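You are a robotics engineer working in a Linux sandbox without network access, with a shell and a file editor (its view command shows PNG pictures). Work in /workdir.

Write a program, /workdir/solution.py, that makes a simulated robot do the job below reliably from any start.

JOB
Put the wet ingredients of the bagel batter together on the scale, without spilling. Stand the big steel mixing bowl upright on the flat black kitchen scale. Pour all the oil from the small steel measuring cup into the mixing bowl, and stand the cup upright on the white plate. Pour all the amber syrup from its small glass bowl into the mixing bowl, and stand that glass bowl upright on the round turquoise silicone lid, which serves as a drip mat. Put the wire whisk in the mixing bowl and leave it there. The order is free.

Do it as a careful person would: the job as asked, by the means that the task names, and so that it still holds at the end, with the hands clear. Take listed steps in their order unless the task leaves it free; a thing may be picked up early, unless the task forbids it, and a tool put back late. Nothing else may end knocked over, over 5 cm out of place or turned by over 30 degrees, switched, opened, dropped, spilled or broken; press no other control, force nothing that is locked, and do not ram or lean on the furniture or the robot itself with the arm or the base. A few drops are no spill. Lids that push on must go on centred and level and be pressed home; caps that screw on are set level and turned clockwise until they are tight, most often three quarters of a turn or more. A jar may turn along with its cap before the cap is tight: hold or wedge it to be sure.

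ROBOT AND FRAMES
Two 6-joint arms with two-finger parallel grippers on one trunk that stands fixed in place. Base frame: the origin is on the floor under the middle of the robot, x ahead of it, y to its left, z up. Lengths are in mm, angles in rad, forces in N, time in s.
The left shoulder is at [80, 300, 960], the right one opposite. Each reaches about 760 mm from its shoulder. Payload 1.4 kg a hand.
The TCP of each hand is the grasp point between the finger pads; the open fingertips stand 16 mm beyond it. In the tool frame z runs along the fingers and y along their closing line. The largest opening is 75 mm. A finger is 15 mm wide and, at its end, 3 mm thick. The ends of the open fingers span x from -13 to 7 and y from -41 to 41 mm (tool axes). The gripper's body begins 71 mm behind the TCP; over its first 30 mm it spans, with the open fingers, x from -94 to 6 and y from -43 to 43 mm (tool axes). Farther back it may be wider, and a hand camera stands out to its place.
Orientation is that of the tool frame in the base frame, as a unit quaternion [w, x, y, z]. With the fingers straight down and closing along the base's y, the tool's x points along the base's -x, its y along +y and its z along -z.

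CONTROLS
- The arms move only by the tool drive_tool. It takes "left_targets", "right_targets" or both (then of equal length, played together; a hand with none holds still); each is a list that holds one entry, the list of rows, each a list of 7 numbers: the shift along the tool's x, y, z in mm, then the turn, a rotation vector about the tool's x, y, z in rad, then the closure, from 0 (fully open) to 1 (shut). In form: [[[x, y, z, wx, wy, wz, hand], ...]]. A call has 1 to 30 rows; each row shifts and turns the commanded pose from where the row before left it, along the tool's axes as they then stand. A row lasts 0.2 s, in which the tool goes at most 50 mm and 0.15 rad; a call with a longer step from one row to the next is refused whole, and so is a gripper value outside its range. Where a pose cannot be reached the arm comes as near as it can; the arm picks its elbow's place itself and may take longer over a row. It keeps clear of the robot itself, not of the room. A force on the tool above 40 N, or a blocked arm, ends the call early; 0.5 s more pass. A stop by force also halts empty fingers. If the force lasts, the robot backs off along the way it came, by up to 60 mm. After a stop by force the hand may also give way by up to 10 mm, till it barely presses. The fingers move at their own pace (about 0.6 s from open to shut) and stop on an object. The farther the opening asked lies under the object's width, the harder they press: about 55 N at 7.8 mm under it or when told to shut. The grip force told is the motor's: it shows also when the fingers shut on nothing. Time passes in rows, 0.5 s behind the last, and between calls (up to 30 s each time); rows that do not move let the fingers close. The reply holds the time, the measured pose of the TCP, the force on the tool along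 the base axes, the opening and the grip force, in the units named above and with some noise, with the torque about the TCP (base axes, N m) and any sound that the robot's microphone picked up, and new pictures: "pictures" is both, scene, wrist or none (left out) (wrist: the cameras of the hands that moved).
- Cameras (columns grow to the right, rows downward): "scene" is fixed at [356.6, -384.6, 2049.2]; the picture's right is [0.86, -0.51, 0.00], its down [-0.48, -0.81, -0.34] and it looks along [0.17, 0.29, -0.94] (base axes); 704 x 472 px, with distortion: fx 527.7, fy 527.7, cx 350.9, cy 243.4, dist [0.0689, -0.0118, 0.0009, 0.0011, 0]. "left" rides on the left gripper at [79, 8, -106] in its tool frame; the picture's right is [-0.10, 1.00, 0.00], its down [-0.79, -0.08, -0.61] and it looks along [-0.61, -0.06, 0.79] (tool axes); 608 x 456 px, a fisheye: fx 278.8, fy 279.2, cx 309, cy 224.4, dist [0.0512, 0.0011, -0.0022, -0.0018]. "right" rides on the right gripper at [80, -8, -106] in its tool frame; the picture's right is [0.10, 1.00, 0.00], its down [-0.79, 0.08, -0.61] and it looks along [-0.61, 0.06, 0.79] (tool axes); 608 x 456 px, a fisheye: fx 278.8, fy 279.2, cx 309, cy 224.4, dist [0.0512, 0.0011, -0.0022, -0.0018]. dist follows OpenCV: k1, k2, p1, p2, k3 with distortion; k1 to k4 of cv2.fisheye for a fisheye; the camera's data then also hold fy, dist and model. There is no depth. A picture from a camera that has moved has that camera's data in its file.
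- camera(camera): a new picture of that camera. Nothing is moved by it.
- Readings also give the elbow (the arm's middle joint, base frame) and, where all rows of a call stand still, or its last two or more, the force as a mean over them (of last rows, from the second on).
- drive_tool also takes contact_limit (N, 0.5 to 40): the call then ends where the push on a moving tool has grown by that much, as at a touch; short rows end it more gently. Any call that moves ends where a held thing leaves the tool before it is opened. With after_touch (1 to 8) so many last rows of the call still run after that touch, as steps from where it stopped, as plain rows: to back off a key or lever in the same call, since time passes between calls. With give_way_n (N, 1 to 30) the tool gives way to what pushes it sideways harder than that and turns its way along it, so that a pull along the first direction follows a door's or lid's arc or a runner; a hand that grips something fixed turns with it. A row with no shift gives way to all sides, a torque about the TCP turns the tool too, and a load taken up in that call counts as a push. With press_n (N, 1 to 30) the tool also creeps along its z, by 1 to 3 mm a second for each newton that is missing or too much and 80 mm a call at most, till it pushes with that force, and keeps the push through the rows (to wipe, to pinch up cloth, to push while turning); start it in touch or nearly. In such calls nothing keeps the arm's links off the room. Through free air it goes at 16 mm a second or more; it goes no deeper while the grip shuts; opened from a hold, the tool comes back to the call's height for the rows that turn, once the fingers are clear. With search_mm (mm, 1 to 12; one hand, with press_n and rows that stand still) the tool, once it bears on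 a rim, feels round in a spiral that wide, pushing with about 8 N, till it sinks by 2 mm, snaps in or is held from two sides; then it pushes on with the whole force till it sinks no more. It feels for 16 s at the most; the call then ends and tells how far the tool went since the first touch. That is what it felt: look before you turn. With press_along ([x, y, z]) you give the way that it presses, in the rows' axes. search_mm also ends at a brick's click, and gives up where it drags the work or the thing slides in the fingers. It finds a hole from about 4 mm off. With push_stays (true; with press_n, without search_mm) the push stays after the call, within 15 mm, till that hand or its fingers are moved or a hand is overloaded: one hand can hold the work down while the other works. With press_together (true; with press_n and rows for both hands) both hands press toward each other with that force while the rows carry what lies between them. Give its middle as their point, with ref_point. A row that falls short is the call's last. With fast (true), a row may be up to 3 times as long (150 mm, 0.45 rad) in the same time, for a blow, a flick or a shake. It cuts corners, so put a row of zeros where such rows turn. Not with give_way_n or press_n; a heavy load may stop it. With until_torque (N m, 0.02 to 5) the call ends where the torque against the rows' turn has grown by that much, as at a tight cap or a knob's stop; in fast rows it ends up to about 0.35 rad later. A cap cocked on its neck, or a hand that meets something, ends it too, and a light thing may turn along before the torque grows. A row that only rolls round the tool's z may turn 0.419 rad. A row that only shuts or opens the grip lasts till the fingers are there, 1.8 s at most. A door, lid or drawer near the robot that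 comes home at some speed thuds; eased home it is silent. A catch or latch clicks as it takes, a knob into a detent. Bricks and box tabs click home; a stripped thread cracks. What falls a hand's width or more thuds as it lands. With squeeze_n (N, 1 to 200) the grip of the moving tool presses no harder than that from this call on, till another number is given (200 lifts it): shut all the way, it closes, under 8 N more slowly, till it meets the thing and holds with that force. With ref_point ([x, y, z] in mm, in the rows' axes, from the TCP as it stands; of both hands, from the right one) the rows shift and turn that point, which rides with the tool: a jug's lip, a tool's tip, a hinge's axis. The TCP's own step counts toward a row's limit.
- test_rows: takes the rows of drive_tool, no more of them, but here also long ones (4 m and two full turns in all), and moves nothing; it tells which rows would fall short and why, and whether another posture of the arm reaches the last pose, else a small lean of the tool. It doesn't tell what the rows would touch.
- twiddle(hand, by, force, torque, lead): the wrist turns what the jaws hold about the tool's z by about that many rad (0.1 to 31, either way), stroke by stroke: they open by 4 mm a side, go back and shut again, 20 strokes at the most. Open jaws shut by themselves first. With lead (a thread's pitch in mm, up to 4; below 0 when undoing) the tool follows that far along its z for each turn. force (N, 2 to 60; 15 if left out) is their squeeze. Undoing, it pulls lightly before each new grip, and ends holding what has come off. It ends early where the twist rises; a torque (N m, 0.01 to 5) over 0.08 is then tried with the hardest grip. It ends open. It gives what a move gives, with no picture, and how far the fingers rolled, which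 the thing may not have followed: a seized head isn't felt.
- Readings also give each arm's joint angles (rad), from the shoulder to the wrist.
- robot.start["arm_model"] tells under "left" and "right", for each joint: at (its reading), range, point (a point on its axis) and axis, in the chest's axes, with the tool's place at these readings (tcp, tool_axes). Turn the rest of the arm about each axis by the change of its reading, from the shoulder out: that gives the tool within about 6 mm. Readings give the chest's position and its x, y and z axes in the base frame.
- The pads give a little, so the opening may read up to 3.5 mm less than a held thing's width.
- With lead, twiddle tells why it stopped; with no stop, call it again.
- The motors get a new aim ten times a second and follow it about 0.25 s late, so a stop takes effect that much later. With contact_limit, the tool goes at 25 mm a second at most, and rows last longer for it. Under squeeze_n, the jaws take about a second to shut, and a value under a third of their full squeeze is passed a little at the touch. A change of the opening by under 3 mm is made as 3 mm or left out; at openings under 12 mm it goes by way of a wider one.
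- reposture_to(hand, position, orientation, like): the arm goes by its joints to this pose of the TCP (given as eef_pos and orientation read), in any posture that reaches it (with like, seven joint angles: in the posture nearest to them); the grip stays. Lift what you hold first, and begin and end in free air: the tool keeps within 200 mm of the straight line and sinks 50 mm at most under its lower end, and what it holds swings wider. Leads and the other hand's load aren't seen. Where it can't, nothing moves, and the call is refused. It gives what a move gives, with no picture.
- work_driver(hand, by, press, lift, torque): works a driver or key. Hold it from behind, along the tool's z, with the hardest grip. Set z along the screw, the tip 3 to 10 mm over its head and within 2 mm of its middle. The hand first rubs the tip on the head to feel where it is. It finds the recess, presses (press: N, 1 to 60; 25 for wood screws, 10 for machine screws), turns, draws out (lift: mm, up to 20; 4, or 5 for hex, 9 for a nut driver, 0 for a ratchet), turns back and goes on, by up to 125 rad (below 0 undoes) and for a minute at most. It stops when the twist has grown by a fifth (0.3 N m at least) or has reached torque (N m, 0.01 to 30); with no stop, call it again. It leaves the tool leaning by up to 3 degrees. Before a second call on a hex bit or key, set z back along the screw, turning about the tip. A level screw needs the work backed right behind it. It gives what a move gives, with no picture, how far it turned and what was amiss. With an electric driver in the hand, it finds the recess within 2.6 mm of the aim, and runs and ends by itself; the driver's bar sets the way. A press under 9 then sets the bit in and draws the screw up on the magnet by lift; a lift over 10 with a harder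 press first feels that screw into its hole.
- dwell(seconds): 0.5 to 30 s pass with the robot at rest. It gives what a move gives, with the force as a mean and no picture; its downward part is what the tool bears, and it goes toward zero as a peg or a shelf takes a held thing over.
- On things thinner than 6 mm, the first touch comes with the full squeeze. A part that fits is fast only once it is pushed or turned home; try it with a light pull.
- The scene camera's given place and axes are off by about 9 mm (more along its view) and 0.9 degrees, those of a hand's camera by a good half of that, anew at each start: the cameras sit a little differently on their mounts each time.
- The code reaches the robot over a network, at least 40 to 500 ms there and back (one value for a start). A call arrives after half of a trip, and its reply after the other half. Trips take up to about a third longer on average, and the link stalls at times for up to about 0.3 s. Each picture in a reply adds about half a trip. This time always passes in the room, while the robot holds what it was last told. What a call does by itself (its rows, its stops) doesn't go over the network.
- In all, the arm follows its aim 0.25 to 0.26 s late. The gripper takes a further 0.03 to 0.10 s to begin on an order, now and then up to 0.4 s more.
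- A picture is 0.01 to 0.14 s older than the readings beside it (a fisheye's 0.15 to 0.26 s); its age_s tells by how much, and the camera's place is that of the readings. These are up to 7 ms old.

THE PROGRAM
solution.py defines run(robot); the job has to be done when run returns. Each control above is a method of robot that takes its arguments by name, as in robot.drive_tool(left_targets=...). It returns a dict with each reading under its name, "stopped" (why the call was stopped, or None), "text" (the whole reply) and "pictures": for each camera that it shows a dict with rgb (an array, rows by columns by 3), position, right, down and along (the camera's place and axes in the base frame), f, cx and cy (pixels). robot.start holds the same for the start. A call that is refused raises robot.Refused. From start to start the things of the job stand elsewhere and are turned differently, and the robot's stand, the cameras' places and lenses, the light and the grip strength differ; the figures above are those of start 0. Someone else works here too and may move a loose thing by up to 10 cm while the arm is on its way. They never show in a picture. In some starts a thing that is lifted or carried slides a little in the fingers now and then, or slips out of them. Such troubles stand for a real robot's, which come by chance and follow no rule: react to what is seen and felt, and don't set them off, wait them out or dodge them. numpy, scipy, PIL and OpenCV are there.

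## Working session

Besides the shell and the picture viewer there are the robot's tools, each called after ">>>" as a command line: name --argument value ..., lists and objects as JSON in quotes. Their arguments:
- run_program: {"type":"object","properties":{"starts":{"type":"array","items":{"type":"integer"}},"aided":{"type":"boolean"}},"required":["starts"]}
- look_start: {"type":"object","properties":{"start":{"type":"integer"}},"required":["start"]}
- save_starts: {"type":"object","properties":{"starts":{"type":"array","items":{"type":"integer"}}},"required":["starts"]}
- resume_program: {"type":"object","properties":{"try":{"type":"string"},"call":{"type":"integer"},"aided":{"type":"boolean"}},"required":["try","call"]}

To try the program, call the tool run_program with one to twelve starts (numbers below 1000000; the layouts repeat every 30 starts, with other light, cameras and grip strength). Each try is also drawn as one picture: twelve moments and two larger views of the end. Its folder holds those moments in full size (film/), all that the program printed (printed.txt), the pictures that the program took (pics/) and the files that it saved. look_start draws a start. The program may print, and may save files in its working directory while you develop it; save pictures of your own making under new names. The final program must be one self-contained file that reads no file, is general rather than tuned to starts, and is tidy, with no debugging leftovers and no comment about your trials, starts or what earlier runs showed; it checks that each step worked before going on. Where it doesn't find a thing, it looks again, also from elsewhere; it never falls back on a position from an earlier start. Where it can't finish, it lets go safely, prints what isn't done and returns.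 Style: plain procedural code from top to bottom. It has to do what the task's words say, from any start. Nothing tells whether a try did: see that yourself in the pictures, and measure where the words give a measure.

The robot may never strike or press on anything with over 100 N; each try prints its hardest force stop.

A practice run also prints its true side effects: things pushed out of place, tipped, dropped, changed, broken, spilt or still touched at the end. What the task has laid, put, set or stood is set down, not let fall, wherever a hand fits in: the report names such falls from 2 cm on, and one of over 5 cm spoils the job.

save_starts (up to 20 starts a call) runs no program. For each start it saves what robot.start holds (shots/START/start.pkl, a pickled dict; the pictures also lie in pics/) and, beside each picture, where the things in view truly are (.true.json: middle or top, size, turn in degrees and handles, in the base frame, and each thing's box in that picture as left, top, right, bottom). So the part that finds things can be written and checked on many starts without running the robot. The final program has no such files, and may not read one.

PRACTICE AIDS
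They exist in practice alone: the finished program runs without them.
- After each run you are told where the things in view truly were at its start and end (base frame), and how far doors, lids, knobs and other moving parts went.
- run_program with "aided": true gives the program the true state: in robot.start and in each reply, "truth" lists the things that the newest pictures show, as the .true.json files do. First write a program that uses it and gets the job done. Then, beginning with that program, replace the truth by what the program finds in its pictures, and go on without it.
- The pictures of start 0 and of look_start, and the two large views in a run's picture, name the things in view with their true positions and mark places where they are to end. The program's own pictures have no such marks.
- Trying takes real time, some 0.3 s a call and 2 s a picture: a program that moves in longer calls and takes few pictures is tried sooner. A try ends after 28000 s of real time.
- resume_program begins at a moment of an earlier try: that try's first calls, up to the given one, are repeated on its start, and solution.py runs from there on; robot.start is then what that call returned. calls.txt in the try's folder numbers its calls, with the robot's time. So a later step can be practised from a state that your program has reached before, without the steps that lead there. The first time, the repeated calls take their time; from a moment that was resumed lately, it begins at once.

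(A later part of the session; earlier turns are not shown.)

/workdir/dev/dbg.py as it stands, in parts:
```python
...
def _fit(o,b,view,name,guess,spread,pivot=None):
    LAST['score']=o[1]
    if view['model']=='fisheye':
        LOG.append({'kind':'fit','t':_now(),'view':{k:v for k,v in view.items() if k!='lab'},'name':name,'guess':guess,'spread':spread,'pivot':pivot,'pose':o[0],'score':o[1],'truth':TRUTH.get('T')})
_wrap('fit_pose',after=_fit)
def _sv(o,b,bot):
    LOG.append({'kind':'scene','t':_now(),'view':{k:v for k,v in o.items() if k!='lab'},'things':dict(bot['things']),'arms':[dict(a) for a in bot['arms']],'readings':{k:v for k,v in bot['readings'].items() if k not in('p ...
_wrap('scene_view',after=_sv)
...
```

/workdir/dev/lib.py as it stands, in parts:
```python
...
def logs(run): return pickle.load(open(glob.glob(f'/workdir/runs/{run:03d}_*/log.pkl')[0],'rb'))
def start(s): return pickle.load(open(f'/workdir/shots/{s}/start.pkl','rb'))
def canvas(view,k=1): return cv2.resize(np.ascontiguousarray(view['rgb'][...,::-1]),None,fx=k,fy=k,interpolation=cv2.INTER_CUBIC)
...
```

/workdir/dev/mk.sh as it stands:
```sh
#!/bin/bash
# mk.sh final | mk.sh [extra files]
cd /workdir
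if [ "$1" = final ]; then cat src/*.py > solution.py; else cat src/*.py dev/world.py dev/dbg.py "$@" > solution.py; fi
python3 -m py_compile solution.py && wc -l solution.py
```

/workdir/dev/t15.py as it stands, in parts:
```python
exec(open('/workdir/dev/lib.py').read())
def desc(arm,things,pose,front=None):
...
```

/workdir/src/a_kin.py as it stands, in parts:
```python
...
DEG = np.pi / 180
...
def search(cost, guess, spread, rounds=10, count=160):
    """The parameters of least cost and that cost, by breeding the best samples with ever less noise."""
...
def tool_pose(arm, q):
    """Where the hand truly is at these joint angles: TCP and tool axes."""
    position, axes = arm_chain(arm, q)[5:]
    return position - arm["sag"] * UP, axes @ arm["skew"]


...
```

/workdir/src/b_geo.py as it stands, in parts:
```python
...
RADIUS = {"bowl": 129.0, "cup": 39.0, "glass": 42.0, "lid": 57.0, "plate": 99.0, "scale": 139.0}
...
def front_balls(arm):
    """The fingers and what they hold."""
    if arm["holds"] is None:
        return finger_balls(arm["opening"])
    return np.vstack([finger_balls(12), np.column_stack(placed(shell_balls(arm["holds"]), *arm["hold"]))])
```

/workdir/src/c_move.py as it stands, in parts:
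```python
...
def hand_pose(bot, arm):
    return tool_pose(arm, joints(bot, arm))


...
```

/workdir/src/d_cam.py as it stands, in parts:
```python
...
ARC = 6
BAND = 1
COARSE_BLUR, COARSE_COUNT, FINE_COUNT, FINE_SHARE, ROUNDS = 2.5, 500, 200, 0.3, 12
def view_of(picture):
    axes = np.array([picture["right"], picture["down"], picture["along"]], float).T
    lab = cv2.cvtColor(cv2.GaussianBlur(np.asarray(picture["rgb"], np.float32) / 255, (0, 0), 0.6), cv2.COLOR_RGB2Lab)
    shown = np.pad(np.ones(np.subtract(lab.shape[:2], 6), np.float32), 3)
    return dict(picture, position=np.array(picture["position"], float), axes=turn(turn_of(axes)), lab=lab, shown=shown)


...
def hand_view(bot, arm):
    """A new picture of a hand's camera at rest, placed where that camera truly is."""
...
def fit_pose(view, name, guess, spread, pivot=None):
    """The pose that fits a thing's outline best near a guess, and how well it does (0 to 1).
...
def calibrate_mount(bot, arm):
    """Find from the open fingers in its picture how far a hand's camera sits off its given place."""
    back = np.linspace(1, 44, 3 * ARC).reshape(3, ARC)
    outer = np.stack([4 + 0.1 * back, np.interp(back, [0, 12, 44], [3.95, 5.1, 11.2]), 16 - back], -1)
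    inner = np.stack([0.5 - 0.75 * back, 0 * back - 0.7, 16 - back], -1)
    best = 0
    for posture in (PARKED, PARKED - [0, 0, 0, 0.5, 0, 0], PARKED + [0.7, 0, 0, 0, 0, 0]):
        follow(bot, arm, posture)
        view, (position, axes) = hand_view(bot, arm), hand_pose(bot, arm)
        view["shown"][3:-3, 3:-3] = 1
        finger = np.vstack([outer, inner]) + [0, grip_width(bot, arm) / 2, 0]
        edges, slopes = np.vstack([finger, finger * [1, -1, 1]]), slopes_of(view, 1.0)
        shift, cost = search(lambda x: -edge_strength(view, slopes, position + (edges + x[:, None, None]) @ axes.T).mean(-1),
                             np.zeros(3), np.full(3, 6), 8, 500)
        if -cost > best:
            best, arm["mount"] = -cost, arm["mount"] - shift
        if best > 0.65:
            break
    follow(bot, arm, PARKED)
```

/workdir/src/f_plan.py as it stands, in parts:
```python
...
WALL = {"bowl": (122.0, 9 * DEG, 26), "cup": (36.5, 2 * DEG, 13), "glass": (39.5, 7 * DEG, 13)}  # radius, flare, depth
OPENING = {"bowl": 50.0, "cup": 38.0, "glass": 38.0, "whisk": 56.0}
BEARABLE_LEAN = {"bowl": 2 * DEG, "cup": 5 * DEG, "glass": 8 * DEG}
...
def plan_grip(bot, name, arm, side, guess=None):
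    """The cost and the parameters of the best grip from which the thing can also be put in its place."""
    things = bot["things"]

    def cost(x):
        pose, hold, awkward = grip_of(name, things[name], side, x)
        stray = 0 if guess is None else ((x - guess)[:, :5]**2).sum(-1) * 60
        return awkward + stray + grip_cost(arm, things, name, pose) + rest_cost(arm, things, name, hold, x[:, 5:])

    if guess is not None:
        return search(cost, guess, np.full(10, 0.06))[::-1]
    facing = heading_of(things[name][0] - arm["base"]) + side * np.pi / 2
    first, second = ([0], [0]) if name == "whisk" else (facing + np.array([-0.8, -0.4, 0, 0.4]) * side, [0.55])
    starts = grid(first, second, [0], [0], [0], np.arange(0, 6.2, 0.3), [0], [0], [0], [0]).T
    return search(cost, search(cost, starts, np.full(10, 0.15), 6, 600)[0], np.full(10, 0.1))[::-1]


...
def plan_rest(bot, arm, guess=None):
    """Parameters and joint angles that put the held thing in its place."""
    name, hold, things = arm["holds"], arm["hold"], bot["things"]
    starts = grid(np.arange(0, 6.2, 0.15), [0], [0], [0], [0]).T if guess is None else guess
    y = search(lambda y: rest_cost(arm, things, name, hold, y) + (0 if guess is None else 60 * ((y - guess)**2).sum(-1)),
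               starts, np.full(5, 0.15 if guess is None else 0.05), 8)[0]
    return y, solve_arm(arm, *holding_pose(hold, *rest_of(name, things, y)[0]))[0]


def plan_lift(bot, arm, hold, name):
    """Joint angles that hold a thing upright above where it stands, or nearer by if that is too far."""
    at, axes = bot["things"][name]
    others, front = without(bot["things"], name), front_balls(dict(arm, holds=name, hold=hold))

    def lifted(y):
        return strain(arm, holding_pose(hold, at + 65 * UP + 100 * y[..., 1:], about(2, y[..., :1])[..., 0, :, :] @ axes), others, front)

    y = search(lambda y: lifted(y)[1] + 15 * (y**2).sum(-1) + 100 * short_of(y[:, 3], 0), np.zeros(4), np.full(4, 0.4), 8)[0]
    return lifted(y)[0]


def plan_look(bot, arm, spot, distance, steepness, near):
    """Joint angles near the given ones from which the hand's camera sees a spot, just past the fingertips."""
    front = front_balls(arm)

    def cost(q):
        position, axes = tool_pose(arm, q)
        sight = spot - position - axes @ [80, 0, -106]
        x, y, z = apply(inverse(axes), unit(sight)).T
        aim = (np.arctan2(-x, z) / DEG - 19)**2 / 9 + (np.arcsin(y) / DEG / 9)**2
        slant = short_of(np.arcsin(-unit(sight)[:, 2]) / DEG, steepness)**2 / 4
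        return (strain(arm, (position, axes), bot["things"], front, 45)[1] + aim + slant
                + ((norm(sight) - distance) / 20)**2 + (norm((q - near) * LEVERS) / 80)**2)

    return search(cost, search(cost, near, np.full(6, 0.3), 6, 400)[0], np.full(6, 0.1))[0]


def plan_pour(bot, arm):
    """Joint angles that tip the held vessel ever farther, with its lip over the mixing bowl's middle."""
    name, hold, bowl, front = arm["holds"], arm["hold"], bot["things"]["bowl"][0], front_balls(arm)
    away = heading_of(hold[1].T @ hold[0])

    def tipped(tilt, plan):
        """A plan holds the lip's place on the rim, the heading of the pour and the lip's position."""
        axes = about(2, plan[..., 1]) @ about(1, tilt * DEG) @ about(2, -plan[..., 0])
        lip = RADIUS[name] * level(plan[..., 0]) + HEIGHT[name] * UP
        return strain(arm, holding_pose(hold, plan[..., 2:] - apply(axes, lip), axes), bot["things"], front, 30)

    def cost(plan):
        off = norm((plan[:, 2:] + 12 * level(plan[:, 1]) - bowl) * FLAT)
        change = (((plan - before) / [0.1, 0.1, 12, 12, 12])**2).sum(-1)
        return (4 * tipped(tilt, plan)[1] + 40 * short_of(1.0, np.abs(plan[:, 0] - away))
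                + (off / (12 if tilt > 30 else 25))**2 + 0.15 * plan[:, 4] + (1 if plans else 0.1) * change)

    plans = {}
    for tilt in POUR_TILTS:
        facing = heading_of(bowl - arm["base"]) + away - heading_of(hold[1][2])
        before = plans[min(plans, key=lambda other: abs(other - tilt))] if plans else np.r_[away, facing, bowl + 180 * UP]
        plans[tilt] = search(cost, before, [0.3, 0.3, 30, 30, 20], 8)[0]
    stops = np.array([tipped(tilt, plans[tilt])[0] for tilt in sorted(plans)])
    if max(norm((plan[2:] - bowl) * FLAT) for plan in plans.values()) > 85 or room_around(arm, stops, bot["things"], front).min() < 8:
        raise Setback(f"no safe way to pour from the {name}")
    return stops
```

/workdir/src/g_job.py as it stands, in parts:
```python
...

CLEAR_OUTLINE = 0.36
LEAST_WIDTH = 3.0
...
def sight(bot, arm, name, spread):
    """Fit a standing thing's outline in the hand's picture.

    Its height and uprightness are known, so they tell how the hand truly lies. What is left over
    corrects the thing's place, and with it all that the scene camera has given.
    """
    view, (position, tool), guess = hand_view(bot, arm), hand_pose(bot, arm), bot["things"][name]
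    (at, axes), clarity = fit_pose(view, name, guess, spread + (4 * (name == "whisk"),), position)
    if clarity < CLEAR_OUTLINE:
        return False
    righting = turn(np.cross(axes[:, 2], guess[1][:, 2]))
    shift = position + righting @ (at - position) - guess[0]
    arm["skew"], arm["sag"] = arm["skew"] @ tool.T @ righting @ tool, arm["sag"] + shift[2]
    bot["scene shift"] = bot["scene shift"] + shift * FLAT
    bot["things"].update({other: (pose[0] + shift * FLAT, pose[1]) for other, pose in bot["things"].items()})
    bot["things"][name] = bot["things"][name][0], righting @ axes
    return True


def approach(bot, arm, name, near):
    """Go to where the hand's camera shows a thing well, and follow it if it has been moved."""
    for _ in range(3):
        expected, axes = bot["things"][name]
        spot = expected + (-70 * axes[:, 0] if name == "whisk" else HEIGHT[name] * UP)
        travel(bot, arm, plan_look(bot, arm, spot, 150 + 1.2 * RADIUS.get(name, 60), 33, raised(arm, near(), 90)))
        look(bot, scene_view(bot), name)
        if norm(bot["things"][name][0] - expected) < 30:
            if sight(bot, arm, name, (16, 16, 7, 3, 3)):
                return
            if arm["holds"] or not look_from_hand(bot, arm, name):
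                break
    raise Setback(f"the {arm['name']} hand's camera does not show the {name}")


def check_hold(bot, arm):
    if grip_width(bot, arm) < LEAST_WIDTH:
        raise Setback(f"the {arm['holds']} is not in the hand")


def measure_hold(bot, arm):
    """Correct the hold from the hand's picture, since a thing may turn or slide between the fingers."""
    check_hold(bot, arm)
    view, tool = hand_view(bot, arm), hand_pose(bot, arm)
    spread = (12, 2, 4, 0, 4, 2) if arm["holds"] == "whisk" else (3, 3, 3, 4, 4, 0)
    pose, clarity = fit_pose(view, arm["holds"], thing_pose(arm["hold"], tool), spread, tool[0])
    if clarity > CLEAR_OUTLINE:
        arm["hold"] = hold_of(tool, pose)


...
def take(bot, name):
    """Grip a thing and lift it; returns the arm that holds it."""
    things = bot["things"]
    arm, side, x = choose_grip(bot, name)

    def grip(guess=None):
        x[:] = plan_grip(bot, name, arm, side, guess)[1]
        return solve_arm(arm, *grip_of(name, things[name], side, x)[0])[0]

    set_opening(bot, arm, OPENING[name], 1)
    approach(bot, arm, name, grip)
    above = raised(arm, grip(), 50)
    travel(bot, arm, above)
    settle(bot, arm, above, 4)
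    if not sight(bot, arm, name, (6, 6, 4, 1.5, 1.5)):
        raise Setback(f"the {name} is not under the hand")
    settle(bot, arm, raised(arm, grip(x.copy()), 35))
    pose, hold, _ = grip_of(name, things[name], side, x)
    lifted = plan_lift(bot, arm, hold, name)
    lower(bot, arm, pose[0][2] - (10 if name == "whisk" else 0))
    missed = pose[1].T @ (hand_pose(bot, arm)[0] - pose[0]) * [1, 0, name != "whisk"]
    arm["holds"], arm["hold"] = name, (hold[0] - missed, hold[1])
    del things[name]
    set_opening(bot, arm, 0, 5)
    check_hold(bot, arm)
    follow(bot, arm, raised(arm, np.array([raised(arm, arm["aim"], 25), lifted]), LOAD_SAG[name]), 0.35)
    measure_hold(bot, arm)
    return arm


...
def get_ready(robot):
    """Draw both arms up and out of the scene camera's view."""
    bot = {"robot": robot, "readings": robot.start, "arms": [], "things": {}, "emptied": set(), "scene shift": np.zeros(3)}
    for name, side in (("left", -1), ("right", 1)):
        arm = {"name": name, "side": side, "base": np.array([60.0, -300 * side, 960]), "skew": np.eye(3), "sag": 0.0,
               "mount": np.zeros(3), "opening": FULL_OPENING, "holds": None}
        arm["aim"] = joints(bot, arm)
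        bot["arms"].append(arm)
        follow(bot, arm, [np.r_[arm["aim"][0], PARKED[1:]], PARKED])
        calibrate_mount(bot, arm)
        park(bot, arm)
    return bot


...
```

```bash
cd /workdir && python3 - <<'EOF'
def sub(f,a,b):
    s=open(f).read(); assert a in s,(f,a); open(f,'w').write(s.replace(a,b))
sub('src/d_cam.py','BAND = 1','BAND = 0.6')
sub('src/f_plan.py','''    front = front_balls(arm)

    def cost(q):''','''    front, banking = front_balls(arm), tool_pose(arm, near)[1][2, 1]
    aside = -0.25 * np.sign(arm["hold"][0][1]) if arm["holds"] else 0

    def cost(q):''')
sub('src/f_plan.py','''(np.arcsin(y) / DEG / 9)**2
''','''((y - aside) / 0.15)**2 + ((axes[:, 2, 1] - banking) / 0.08)**2
''')
sub('src/f_plan.py','"bowl": 50.0, "cup"','"bowl": 62.0, "cup"')
sub('src/f_plan.py','search(cost, search(cost, near, np.full(6, 0.3), 6, 400)[0], np.full(6, 0.1))[0]','search(cost, near, np.full(6, 0.3), 16, 240)[0]')
sub('src/f_plan.py','search(cost, search(cost, starts, np.full(10, 0.15), 6, 600)[0], np.full(10, 0.1))[::-1]','search(cost, starts, np.full(10, 0.2), 18, 300)[::-1]')
sub('src/f_plan.py','np.full(5, 0.15 if guess is None else 0.05), 8)','np.full(5, 0.15 if guess is None else 0.05))')
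sub('src/f_plan.py','np.full(4, 0.4), 8)','np.full(4, 0.4))')
sub('src/f_plan.py','[0.3, 0.3, 30, 30, 20], 8)','[0.3, 0.3, 30, 30, 20], 12)')
sub('src/d_cam.py','np.full(3, 6), 8, 500)','np.full(3, 6), 12, 400)')
sub('src/g_job.py','150 + 1.2 * RADIUS.get(name, 60), 33,','150 + 1.3 * RADIUS.get(name, 60), 54 if name == "bowl" else 33,')
sub('src/g_job.py','(16, 16, 7, 3, 3)','(16, 16, 6, 3, 3)')
sub('src/g_job.py','''    (at, axes), clarity = fit_pose(view, name, guess, spread + (4 * (name == "whisk"),), position)''','''    spread = spread[:2] + (1, 0, 1, 4) if name == "whisk" else spread + (0,)
    (at, axes), clarity = fit_pose(view, name, guess, spread, position)''')
sub('src/g_job.py','''    if not sight(bot, arm, name, (6, 6, 4, 1.5, 1.5)):''','''    if name != "bowl" and not sight(bot, arm, name, (6, 6, 4, 1.5, 1.5)):''')
sub('src/g_job.py','(12, 2, 4, 0, 4, 2) if','(8, 2, 1, 0, 1, 1) if')
sub('src/g_job.py','''    check_hold(bot, arm)
    view, tool = hand_view(bot, arm), hand_pose(bot, arm)
''','''    check_hold(bot, arm)
    view, tool = hand_view(bot, arm), hand_pose(bot, arm)
    if arm["holds"] == "bowl":
        return
''')
sub('src/g_job.py','"sag": 0.0','"sag": 7.0')
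sub('src/g_job.py','CLEAR_OUTLINE = 0.36','CLEAR_OUTLINE = 0.33')
sub('dev/dbg.py',"{k:v for k,v in view.items() if k!='lab'}","_pack(view)")
sub('dev/dbg.py',"{k:v for k,v in o.items() if k!='lab'}","_pack(o)")
sub('dev/dbg.py',"LAST={}","LAST={}\ndef _pack(v): return dict({k:x for k,x in v.items() if k!='lab'},shown=np.packbits(v['shown']>0))")
sub('dev/lib.py',"def start(s)","def unpack(v):\n    w=view_of(v); return dict(v,lab=w['lab'],shown=np.unpackbits(v['shown'])[:w['shown'].size].reshape(w['shown'].shape).astype(np.float32))\ndef start(s)")
EOF
dev/mk.sh; python3 dev/t15.py 1 5 19
```

```text
1214 solution.py
1 y0 -160.0Traceback (most recent call last):
  File "/workdir/dev/t15.py", line 13, in <module>
    ql=plan_look(bot,arm,name,q); qu=plan_lift(bot,arm,hold,name); up=thing_pose(hold,tool_pose(arm,qu))[0]-T[name][0]
TypeError: plan_look() missing 2 required positional arguments: 'steepness' and 'near'
```

>>> run_program --starts '[19,5]' --aided true

```text
start 19: the program ran to its end; ended at 395 s after 165 calls; force stops 0; side effects: none; picture: runs/013_start19/film.png
truly, at the start (base frame, mm): steel mixing bowl middle [500.0, -418.0, 972.0], turned 97.0 degrees; kitchen scale pan top [628.0, -60.0, 928.0], turned -90.0 degrees; measuring cup middle [732.0, 160.0, 936.0], turned 0.0 degrees; side plate middle [473.0, 290.0, 920.0], turned -107.0 degrees; glass syrup bowl middle [705.0, -206.0, 935.0], turned 1.0 degrees; silicone cup lid middle [720.0, -350.0, 920.0], turned -90.0 degrees; whisk middle [440.0, -50.0, 937.0], turned 90.0 degrees; baking unit top drawer middle [609.0, 250.0, 723.0], slid to 0.0 (shut 0.0, open 380.0); bowl cupboard drawer middle [609.0, -375.0, 734.0], slid to 0.0 (shut 0.0, open 380.0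)
truly, at the end (base frame, mm): steel mixing bowl middle [621.0, -49.0, 990.0], turned -130.0 degrees; kitchen scale pan top [628.0, -60.0, 928.0], turned -90.0 degrees; measuring cup middle [505.0, 322.0, 942.0], turned 57.0 degrees; side plate middle [473.0, 290.0, 920.0], turned -107.0 degrees; glass syrup bowl middle [721.0, -348.0, 955.0], turned -15.0 degrees; silicone cup lid middle [720.0, -350.0, 920.0], turned -90.0 degrees; whisk middle [578.0, -12.0, 1025.0], turned -54.0 degrees
truly, parts that move: baking unit top drawer slides from 0 (shut) to 380 (open) mm: 0 at the start, 0 to 0 on the way, 0 at the end; bowl cupboard drawer slides from 0 (shut) to 380 (open) mm: 0 at the start, 0 to 0 on the way, 0 at the end; kitchen scale tare button slides from 0 (shut) to 2 (open) mm: -0 at the start, -0 to -0 on the way, -0 at the end
up True 0.47 shift [8. 3. 0.] skew [-0.6  0.5  0.4] sag 10.9 err [ 7. -6.  0.]
[235.8]   settle 1 calls, off [ 0.7 -0.9  2.6] 0.6 deg
[236.6]   sight cup True 0.40 shift [-4.  2.  0.] skew [ 0.  -0.  -0.5] sag 9.0 err [ 2. -4.  0.]
[241.4]   settle 3 calls, off [-0.7  0.3  0.1] 0.5 deg
[246.5]   lower 4 calls, left -3.4 lag 4.1
[251.8]   hold cup 0.51 width 6.0 change [2. 3. 3.] [-2. -2.  3.] err before [ 3. -1.  5.] after [3. 2. 2.] tilt 2->5 {'yaw': -4.0, 'tilt': 2, 'foot_top_z': [962.0, 1021.0]}
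[251.8] POUR left call 111
[251.8]   find radi bowl match 0.64 edge 0.66 at [626. -52. 928.] err [ 4. -3.  0.] moved [ 0. -0.  0.]
[260.0]   settle 0 calls, off [-2.5  2.8 -3.8] 0.8 deg
[292.1] PUT left call 119
[300.6]   find radi plate match 0.68 edge 0.76 at [477. 284. 910.] err [ 4. -6.  0.] moved [-2. -1.  0.]
[301.8]   sight plate True 0.65 shift [-2. -2.  0.] skew [-0.3  3.1 -1.4] sag 9.9 err [ 2. -8.  0.]
[303.1]   hold cup 0.53 width 5.2 change [-2.  1.  4.] [-0. -1.  0.] err before [ -6. -10.   2.] after [-3. -7. -0.] tilt 17->16 {'yaw': 5.0, 'tilt': 15, 'foot_top_z': [998.0, 1079.0]}
[309.9]   settle 1 calls, off [ 0.6 -0.  -0.1] 0.2 deg
[314.6]   lower 4 calls, left 0.3 lag -1.8
[314.6] LET_GO left call 130
[318.8] PARK left call 132
[322.8]   find radi whisk match 0.94 edge 0.53 at [447. -46. 929.] err [7. 4. 0.] moved [-1. 12.  0.]
[322.8]   find radi bowl match 0.87 edge 0.68 at [623. -54. 928.] err [ 1. -5.  0.] moved [-0.  0.  0.]
hidden []
[322.8] TAKE whisk call 135
[322.8] GRIP whisk right -1 [  0.  -0. -40. -44.]
[334.2]   find radi whisk match 0.42 NONE
[338.6]   sight whisk True 0.49 shift [-5. 13.  0.] skew [-1.3  3.3  1.8] sag 3.9 err [ 2. 17.  0.]
[341.2]   settle 0 calls, off [-1.  -1.4  2.7] 0.3 deg
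[342.0]   sight whisk True 0.51 shift [-3. -4.  0.] skew [-1.3  3.7  1.9] sag 3.2 err [-1. 12.  0.]
[344.9]   settle 2 calls, off [-0.4 -0.1  0.1] 0.8 deg
[352.1]   lower 6 calls, left 7.6 lag 19.0
[357.7]   hold whisk 0.42 width 20.0 change [-13.   1.  -1.] [-0.  0. -1.] err before [-2. 14. 60.] after [-3.  1. 60.] tilt 3->3 {'yaw': 84.0, 'tilt': 3, 'foot_top_z': [967.0, 1027.0]}
[357.7] PUT right call 152
[359.1]   hold whisk 0.44 width 20.0 change [-0. -0. -1.] [-0.  0. -0.] err before [-3.  1. 60.] after [-3.  1. 61.] tilt 3->4 {'yaw': 84.0, 'tilt': 3, 'foot_top_z': [967.0, 1028.0]}
[379.7]   settle 1 calls, off [ 0.7 -0.7  1.2] 0.1 deg
[383.5]   lower 3 calls, left 5.4 lag 4.7
[383.5] LET_GO right call 160
[387.7] PARK right call 162

start 5: the program ran to its end; ended at 349 s after 130 calls; force stops 0; side effects: none; picture: runs/013_start5/film.png
truly, at the start (base frame, mm): steel mixing bowl middle [486.0, -289.0, 972.0], turned 10.0 degrees; kitchen scale pan top [628.0, 40.0, 928.0], turned -90.0 degrees; measuring cup middle [732.0, 260.0, 936.0], turned 0.0 degrees; side plate middle [485.0, 362.0, 920.0], turned 150.0 degrees; glass syrup bowl middle [802.0, -104.0, 935.0], turned -173.0 degrees; silicone cup lid middle [722.0, -278.0, 920.0], turned 98.0 degrees; whisk middle [425.0, 27.0, 937.0], turned -79.0 degrees; kitchen scale tare button middle [524.0, -15.0, 929.0], slid to -0.0 (shut 0.0, open 2.0); kitchen scale middle [610.0, 40.0, 919.0], turned -90.0 degrees; baking unit top drawer middle [609.0, 350.0, 723.0], slid to 0.0 (shut 0.0, open 380.0)
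truly, at the end (base frame, mm): steel mixing bowl middle [635.0, 58.0, 990.0], turned 36.0 degrees; kitchen scale pan top [628.0, 40.0, 928.0], turned -90.0 degrees; measuring cup middle [509.0, 317.0, 942.0], turned -53.0 degrees; side plate middle [485.0, 362.0, 920.0], turned 150.0 degrees; glass syrup bowl middle [721.0, -280.0, 955.0], turned -150.0 degrees; silicone cup lid middle [723.0, -278.0, 920.0], turned 98.0 degrees; whisk middle [425.0, 27.0, 937.0], turned -79.0 degrees
truly, parts that move: kitchen scale tare button slides from 0 (shut) to 2 (open) mm: -0 at the start, -0 to -0 on the way, -0 at the end; baking unit top drawer slides from 0 (shut) to 380 (open) mm: 0 at the start, 0 to 0 on the way, 0 at the end; bowl cupboard drawer slides from 0 (shut) to 380 (open) mm: 0 at the start, 0 to 0 on the way, 0 at the end; blender pulse button slides from 0 (shut) to 3 (open) mm: -0 at the start, -0 to -0 on the way, -0 at the end
adi cup match 1.00 edge 0.50 at [686. 257. 910.] err [-3. -3.  0.] moved [ 3. -3.  0.]
[196.6]   find radi plate match 0.83 edge 0.73 at [479. 359. 910.] err [-6. -3.  0.] moved [-0. -0.  0.]
hidden []
[196.6] TAKE cup call 75
[196.6] GRIP cup left -1 [-65.  37.   1.   2.]
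[205.2]   find radi cup match 1.00 edge 0.50 at [686. 257. 910.] err [-2. -3.  0.] moved [0. 0. 0.]
[206.6]   sight cup True 0.47 shift [-1. -3.  0.] skew [ 3.1 -4.7 -1.8] sag -4.8 err [-3. -6.  0.]
[211.9]   settle 1 calls, off [-0.5 -0.7 -1.6] 0.2 deg
[212.7]   sight cup True 0.43 shift [3. 4. 0.] skew [ 3.1 -3.4 -1.9] sag -11.9 err [-0. -2.  0.]
[219.3]   settle 5 calls, off [0.2 0.2 0.2] 0.3 deg
[224.6]   lower 4 calls, left 1.0 lag 9.1
[230.0]   hold cup 0.51 width 5.1 change [-1. -3.  1.] [ 1. -2. -1.] err before [6. 2. 2.] after [ 8. -0.  2.] tilt 3->1 {'yaw': -13.0, 'tilt': 3, 'foot_top_z': [953.0, 1010.0]}
[230.0] POUR left call 94
[230.0]   find radi bowl match 0.71 edge 0.67 at [631.  60. 928.] err [-4.  2.  0.] moved [-0.  0.  0.]
[239.5]   settle 1 calls, off [0.2 0.6 2.7] 0.6 deg
[272.0] PUT left call 103
[284.4]   find radi plate match 0.91 edge 0.71 at [481. 361. 910.] err [-4. -1.  0.] moved [-1. -0.  0.]
[285.7]   sight plate True 0.51 shift [  7. -11.   0.] skew [-2.5 -1.7  1.7] sag -11.1 err [  3. -12.   0.]
[287.0]   hold cup 0.51 width 4.8 change [1. 4. 1.] [-1.  1.  2.] err before [ 4.  2. 21.] after [ 6.  4. 21.] tilt 27->29 {'yaw': -81.0, 'tilt': 25, 'foot_top_z': [936.0, 1060.0]}
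[293.7]   settle 1 calls, off [-0.9 -0.6 -0.8] 0.4 deg
[298.4]   lower 4 calls, left -0.2 lag 1.6
[298.4] LET_GO left call 114
[302.6] PARK left call 116
[306.7]   find radi whisk match 0.73 edge 0.51 at [427.  10. 929.] err [  2. -17.   0.] moved [ -1. -13.   0.]
[306.7]   find radi bowl match 0.90 edge 0.66 at [638.  48. 928.] err [  3. -10.   0.] moved [ 0. -0.  0.]
hidden []
[306.7] TAKE whisk call 119
[306.7] GRIP whisk left 1 [ -7.   0.  59. -24.]
[319.4]   find radi whisk match 0.63 edge 0.66 at [406.  44. 929.] err [-19.  17.   0.] moved [-21.  34.   0.]
[329.5]   find radi whisk match 0.66 edge 0.66 at [405.  44. 929.] err [-20.  17.   0.] moved [-1.  0.  0.]
[334.1]   sight whisk True 0.50 shift [16. -7.  0.] skew [-2.6 -2.   1.9] sag -10.7 err [-4. 10.  0.]
[341.1]   settle 0 calls, off [-0.5 -0.   1.4] 0.4 deg
[341.9]   sight whisk False 0.33 shift [0. 0. 0.] skew [-2.6 -2.   1.9] sag -10.7 err [-4. 10.  0.]
SETBACK the whisk is not under the hand
[341.9] PARK left call 127
```

```bash
cd /workdir && sed -n 13,52p runs/013_start19/printed.txt; echo; sed -n 1,54p runs/013_start5/printed.txt
```

```text
[ 18.0]   find radi bowl match 0.95 edge 0.64 at [ 501. -411.  910.] err [1. 7. 0.] moved [-0. -0.  0.]
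[ 18.0]   find radi scale match 0.79 edge 0.56 at [609. -57. 910.] err [-1.  3.  0.] moved [-0. -0.  0.]
hidden []
[ 18.0] TAKE bowl call 14
[ 18.0] GRIP bowl right -1 [-112.   32.    0.   -0.]
[ 37.0]   find radi bowl match 0.92 edge 0.66 at [ 500. -410.  910.] err [-0.  8.  0.] moved [-2.  1.  0.]
[ 38.4]   sight bowl True 0.56 shift [-0. -1.  0.] skew [-0.   0.8 -0.2] sag 7.2 err [-0.  7.  0.]
[ 47.7]   settle 1 calls, off [-0.2  1.  -1. ] 0.1 deg
[ 49.2]   settle 1 calls, off [-0.2 -1.3  1.4] 0.3 deg
[ 54.4]   lower 4 calls, left -1.9 lag 5.7
[ 60.0]   hold bowl 0.56 width 6.0 change [0. 0. 0.] [0. 0. 0.] err before [-11.  -7.  27.] after [-11.  -7.  27.] tilt 3->3 {'yaw': 96.0, 'tilt': 15, 'foot_top_z': [907.0, 1120.0]}
[ 60.0] PUT right call 28
[ 60.9]   hold bowl 0.56 width 6.0 change [0. 0. 0.] [0. 0. 0.] err before [-11.  -7.  27.] after [-11.  -7.  27.] tilt 3->3 {'yaw': 96.0, 'tilt': 15, 'foot_top_z': [907.0, 1120.0]}
[ 82.1]   settle 8 calls, off [0.6 1.4 2.3] 0.9 deg
[ 88.6]   lower 5 calls, left 10.8 lag 62.6
[ 88.6] LET_GO right call 44
[ 92.8] PARK right call 46
[ 99.3]   find radi glass match 0.98 edge 0.74 at [ 715. -195.  910.] err [-3.  4.  0.] moved [13.  8.  0.]
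[ 99.3]   find radi lid match 1.00 edge 0.57 at [ 717. -344.  910.] err [-3.  6.  0.] moved [-1. -0.  0.]
hidden []
[ 99.3] TAKE glass call 49
[ 99.3] GRIP glass right 1 [100.  34.   1.  -5.]
[108.4]   find radi glass match 0.71 edge 0.72 at [ 715. -195.  910.] err [-3.  4.  0.] moved [ 0. -0.  0.]
[109.7]   sight glass True 0.56 shift [-5.  0.  0.] skew [-0.9  2.7  1.2] sag 9.5 err [-7.  4.  0.]
[114.5]   settle 1 calls, off [ 1.2  0.3 -1.3] 0.5 deg
[115.2]   sight glass True 0.45 shift [ 5. -3.  0.] skew [-1.   2.7  1.5] sag 9.0 err [-2.  1.  0.]
[125.4]   settle 8 calls, off [ 0.4  1.3 -1.3] 0.3 deg
[131.0]   lower 4 calls, left -1.4 lag 6.7
[136.4]   hold glass 0.42 width 6.0 change [-6.  2.  1.] [-2. -4.  2.] err before [ 1. -2.  0.] after [5. 0. 5.] tilt 1->4 {'yaw': -2.0, 'tilt': 2, 'foot_top_z': [970.0, 1024.0]}
[136.4] POUR right call 71
[136.4]   find radi bowl match 0.85 edge 0.69 at [619. -53. 928.] err [-3. -4.  0.] moved [-27.  -5.   0.]
[146.5]   settle 1 calls, off [-0.7 -0.3 -1.3] 0.5 deg
[193.4] PUT right call 80
[200.2]   find radi lid match 0.79 edge 0.59 at [ 716. -346.  910.] err [-4.  4.  0.] moved [-1.  1.  0.]
[201.4]   sight lid True 0.58 shift [ 2. -4.  0.] skew [-1.3  3.3  1.8] sag 3.0 err [-2.  0.  0.]
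[202.7]   hold glass 0.48 width 5.6 change [-1.  0.  1.] [ 0. -0. -1.] err before [ 2. -0.  7.] after [3. 0. 7.] tilt 7->7 {'yaw': -3.0, 'tilt': 10, 'foot_top_z': [985.0, 1052.0]}
[207.3]   settle 1 calls, off [-0.3  0.2  2.5] 0.4 deg
[211.1]   lower 3 calls, left 12.1 lag 12.4
[211.1] LET_GO right call 89
[215.3] PARK right call 91

[  7.8] mount left [1.  2.1 5.7]
[  7.8] PARK left call 4
[ 16.5] mount right [-0.  -0.9 -2.1]
[ 16.5] PARK right call 10
[ 18.3]   find radi bowl match 0.76 edge 0.72 at [ 502. -306.  910.] err [ 16. -17.   0.] moved 
[ 18.3]   find radi scale match 0.87 edge 0.65 at [625.  23. 910.] err [ 15. -17.   0.] moved 
[ 18.3]   find radi plate match 0.83 edge 0.73 at [498. 343. 910.] err [ 13. -19.   0.] moved 
[ 18.3]   find radi lid match 1.00 edge 0.60 at [ 738. -295.  910.] err [ 16. -17.   0.] moved 
[ 18.3]   find radi glass match 1.00 edge 0.71 at [ 816. -121.  910.] err [ 14. -17.   0.] moved 
[ 18.3]   find radi cup match 1.00 edge 0.48 at [701. 244. 910.] err [ 13. -16.   0.] moved 
[ 18.3]   find radi whisk match 0.79 edge 0.48 at [437.  17. 929.] err [ 12. -10.   0.] moved 
hidden []
[ 18.3]   find radi bowl match 0.75 edge 0.72 at [ 502. -306.  910.] err [ 16. -17.   0.] moved [-0. -0.  0.]
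[ 18.3]   find radi scale match 0.87 edge 0.65 at [625.  23. 910.] err [ 15. -17.   0.] moved [0. 0. 0.]
hidden []
[ 18.3] TAKE bowl call 14
[ 18.3] GRIP bowl right -1 [-65.  33.  -0.   0.]
[ 37.7]   find radi bowl match 0.76 edge 0.71 at [ 502. -306.  910.] err [ 16. -17.   0.] moved [0. 0. 0.]
[ 38.9]   sight bowl True 0.53 shift [-14.  13.   0.] skew [ 0.7 -0.1  0.8] sag 7.4 err [ 2. -4.  0.]
[ 46.2]   settle 0 calls, off [-1.2 -0.   3.7] 0.4 deg
[ 47.9]   settle 1 calls, off [ 0.1  0.3 -0.7] 0.1 deg
[ 52.8]   lower 4 calls, left -2.9 lag 2.1
[ 58.4]   hold bowl 0.53 width 6.0 change [0. 0. 0.] [0. 0. 0.] err before [  6. -11.  24.] after [  6. -11.  24.] tilt 3->3 {'yaw': 11.0, 'tilt': 15, 'foot_top_z': [897.0, 1110.0]}
[ 58.4] PUT right call 27
[ 59.3]   hold bowl 0.53 width 6.0 change [0. 0. 0.] [0. 0. 0.] err before [  6. -12.  24.] after [  6. -12.  24.] tilt 3->3 {'yaw': 11.0, 'tilt': 15, 'foot_top_z': [897.0, 1110.0]}
[ 66.5]   settle 2 calls, off [-0.1  0.4  2.8] 0.5 deg
[ 69.9]   lower 2 calls, left 25.0 lag 24.6
[ 69.9] LET_GO right call 33
[ 74.4] PARK right call 35
[ 80.8]   find radi glass match 0.99 edge 0.72 at [ 802. -109.  910.] err [-0. -5.  0.] moved [ 0. -0.  0.]
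[ 80.8]   find radi lid match 1.00 edge 0.61 at [ 723. -283.  910.] err [ 1. -5.  0.] moved [-0.  0.  0.]
hidden []
[ 80.8] TAKE glass call 38
[ 80.8] GRIP glass right 1 [58. 34. 37.  6.]
[ 90.8]   find radi glass match 0.99 edge 0.73 at [ 802. -109.  910.] err [-0. -5.  0.] moved [0. 0. 0.]
[ 92.2]   sight glass True 0.67 shift [-2.  9.  0.] skew [0.8 0.1 1.2] sag 6.1 err [-2.  5.  0.]
[ 98.8]   settle 1 calls, off [-0.4  1.  -1.2] 0.1 deg
[ 99.6]   sight glass True 0.46 shift [-1.  1.  0.] skew [1.5 1.  1.8] sag 5.8 err [-2.  5.  0.]
[101.8]   settle 1 calls, off [0.6 0.6 0.7] 0.5 deg
[104.8]   lower 2 calls, left -8.9 lag -6.5
[113.0]   hold glass 0.44 width 6.0 change [-0. -2.  6.] [ 1. -4. -2.] err before [1. 5. 2.] after [ 6.  2. -1.] tilt 1->4 {'yaw': -149.0, 'tilt': 9, 'foot_top_z': [967.0, 1034.0]}
[113.0] POUR right call 51
[113.0]   find radi bowl match 0.91 edge 0.68 at [631.  64. 928.] err [-4.  6.  0.] moved [-20.   7.   0.]
[122.1]   settle 1 calls, off [1.5 1.1 1.2] 0.6 deg
[167.4] PUT right call 60
[174.5]   find radi lid match 0.94 edge 0.61 at [ 721. -273.  910.] err [-1.  5.  0.] moved [-0. -0.  0.]
[175.8]   sight lid True 0.57 shift [-2. -6.  0.] skew [0.5 0.5 2.6] sag -1.8 err [-3. -1.  0.]
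[176.9]   hold glass 0.50 width 5.7 change [-1. -1.  1.] [ 1. -1. -1.] err before [4. 6. 3.] after [6. 4. 3.] tilt 10->9 {'yaw': -145.0, 'tilt': 9, 'foot_top_z': [997.0, 1065.0]}
[182.7]   settle 2 calls, off [ 0.7 -0.8 -0. ] 0.2 deg
[186.6]   lower 3 calls, left 9.9 lag 9.2
[186.6] LET_GO right call 70
[191.6] PARK right call 72
[196.6]   find radi cup match 1.00 edge 0.50 at [686. 257. 910.] err [-3. -3.  0.] moved [ 3. -3.  0.]
[196.6]   find radi plate match 0.83 edge 0.73 at [479. 359. 910.] err [-6. -3.  0.] moved [-0. -0.  0.]
```

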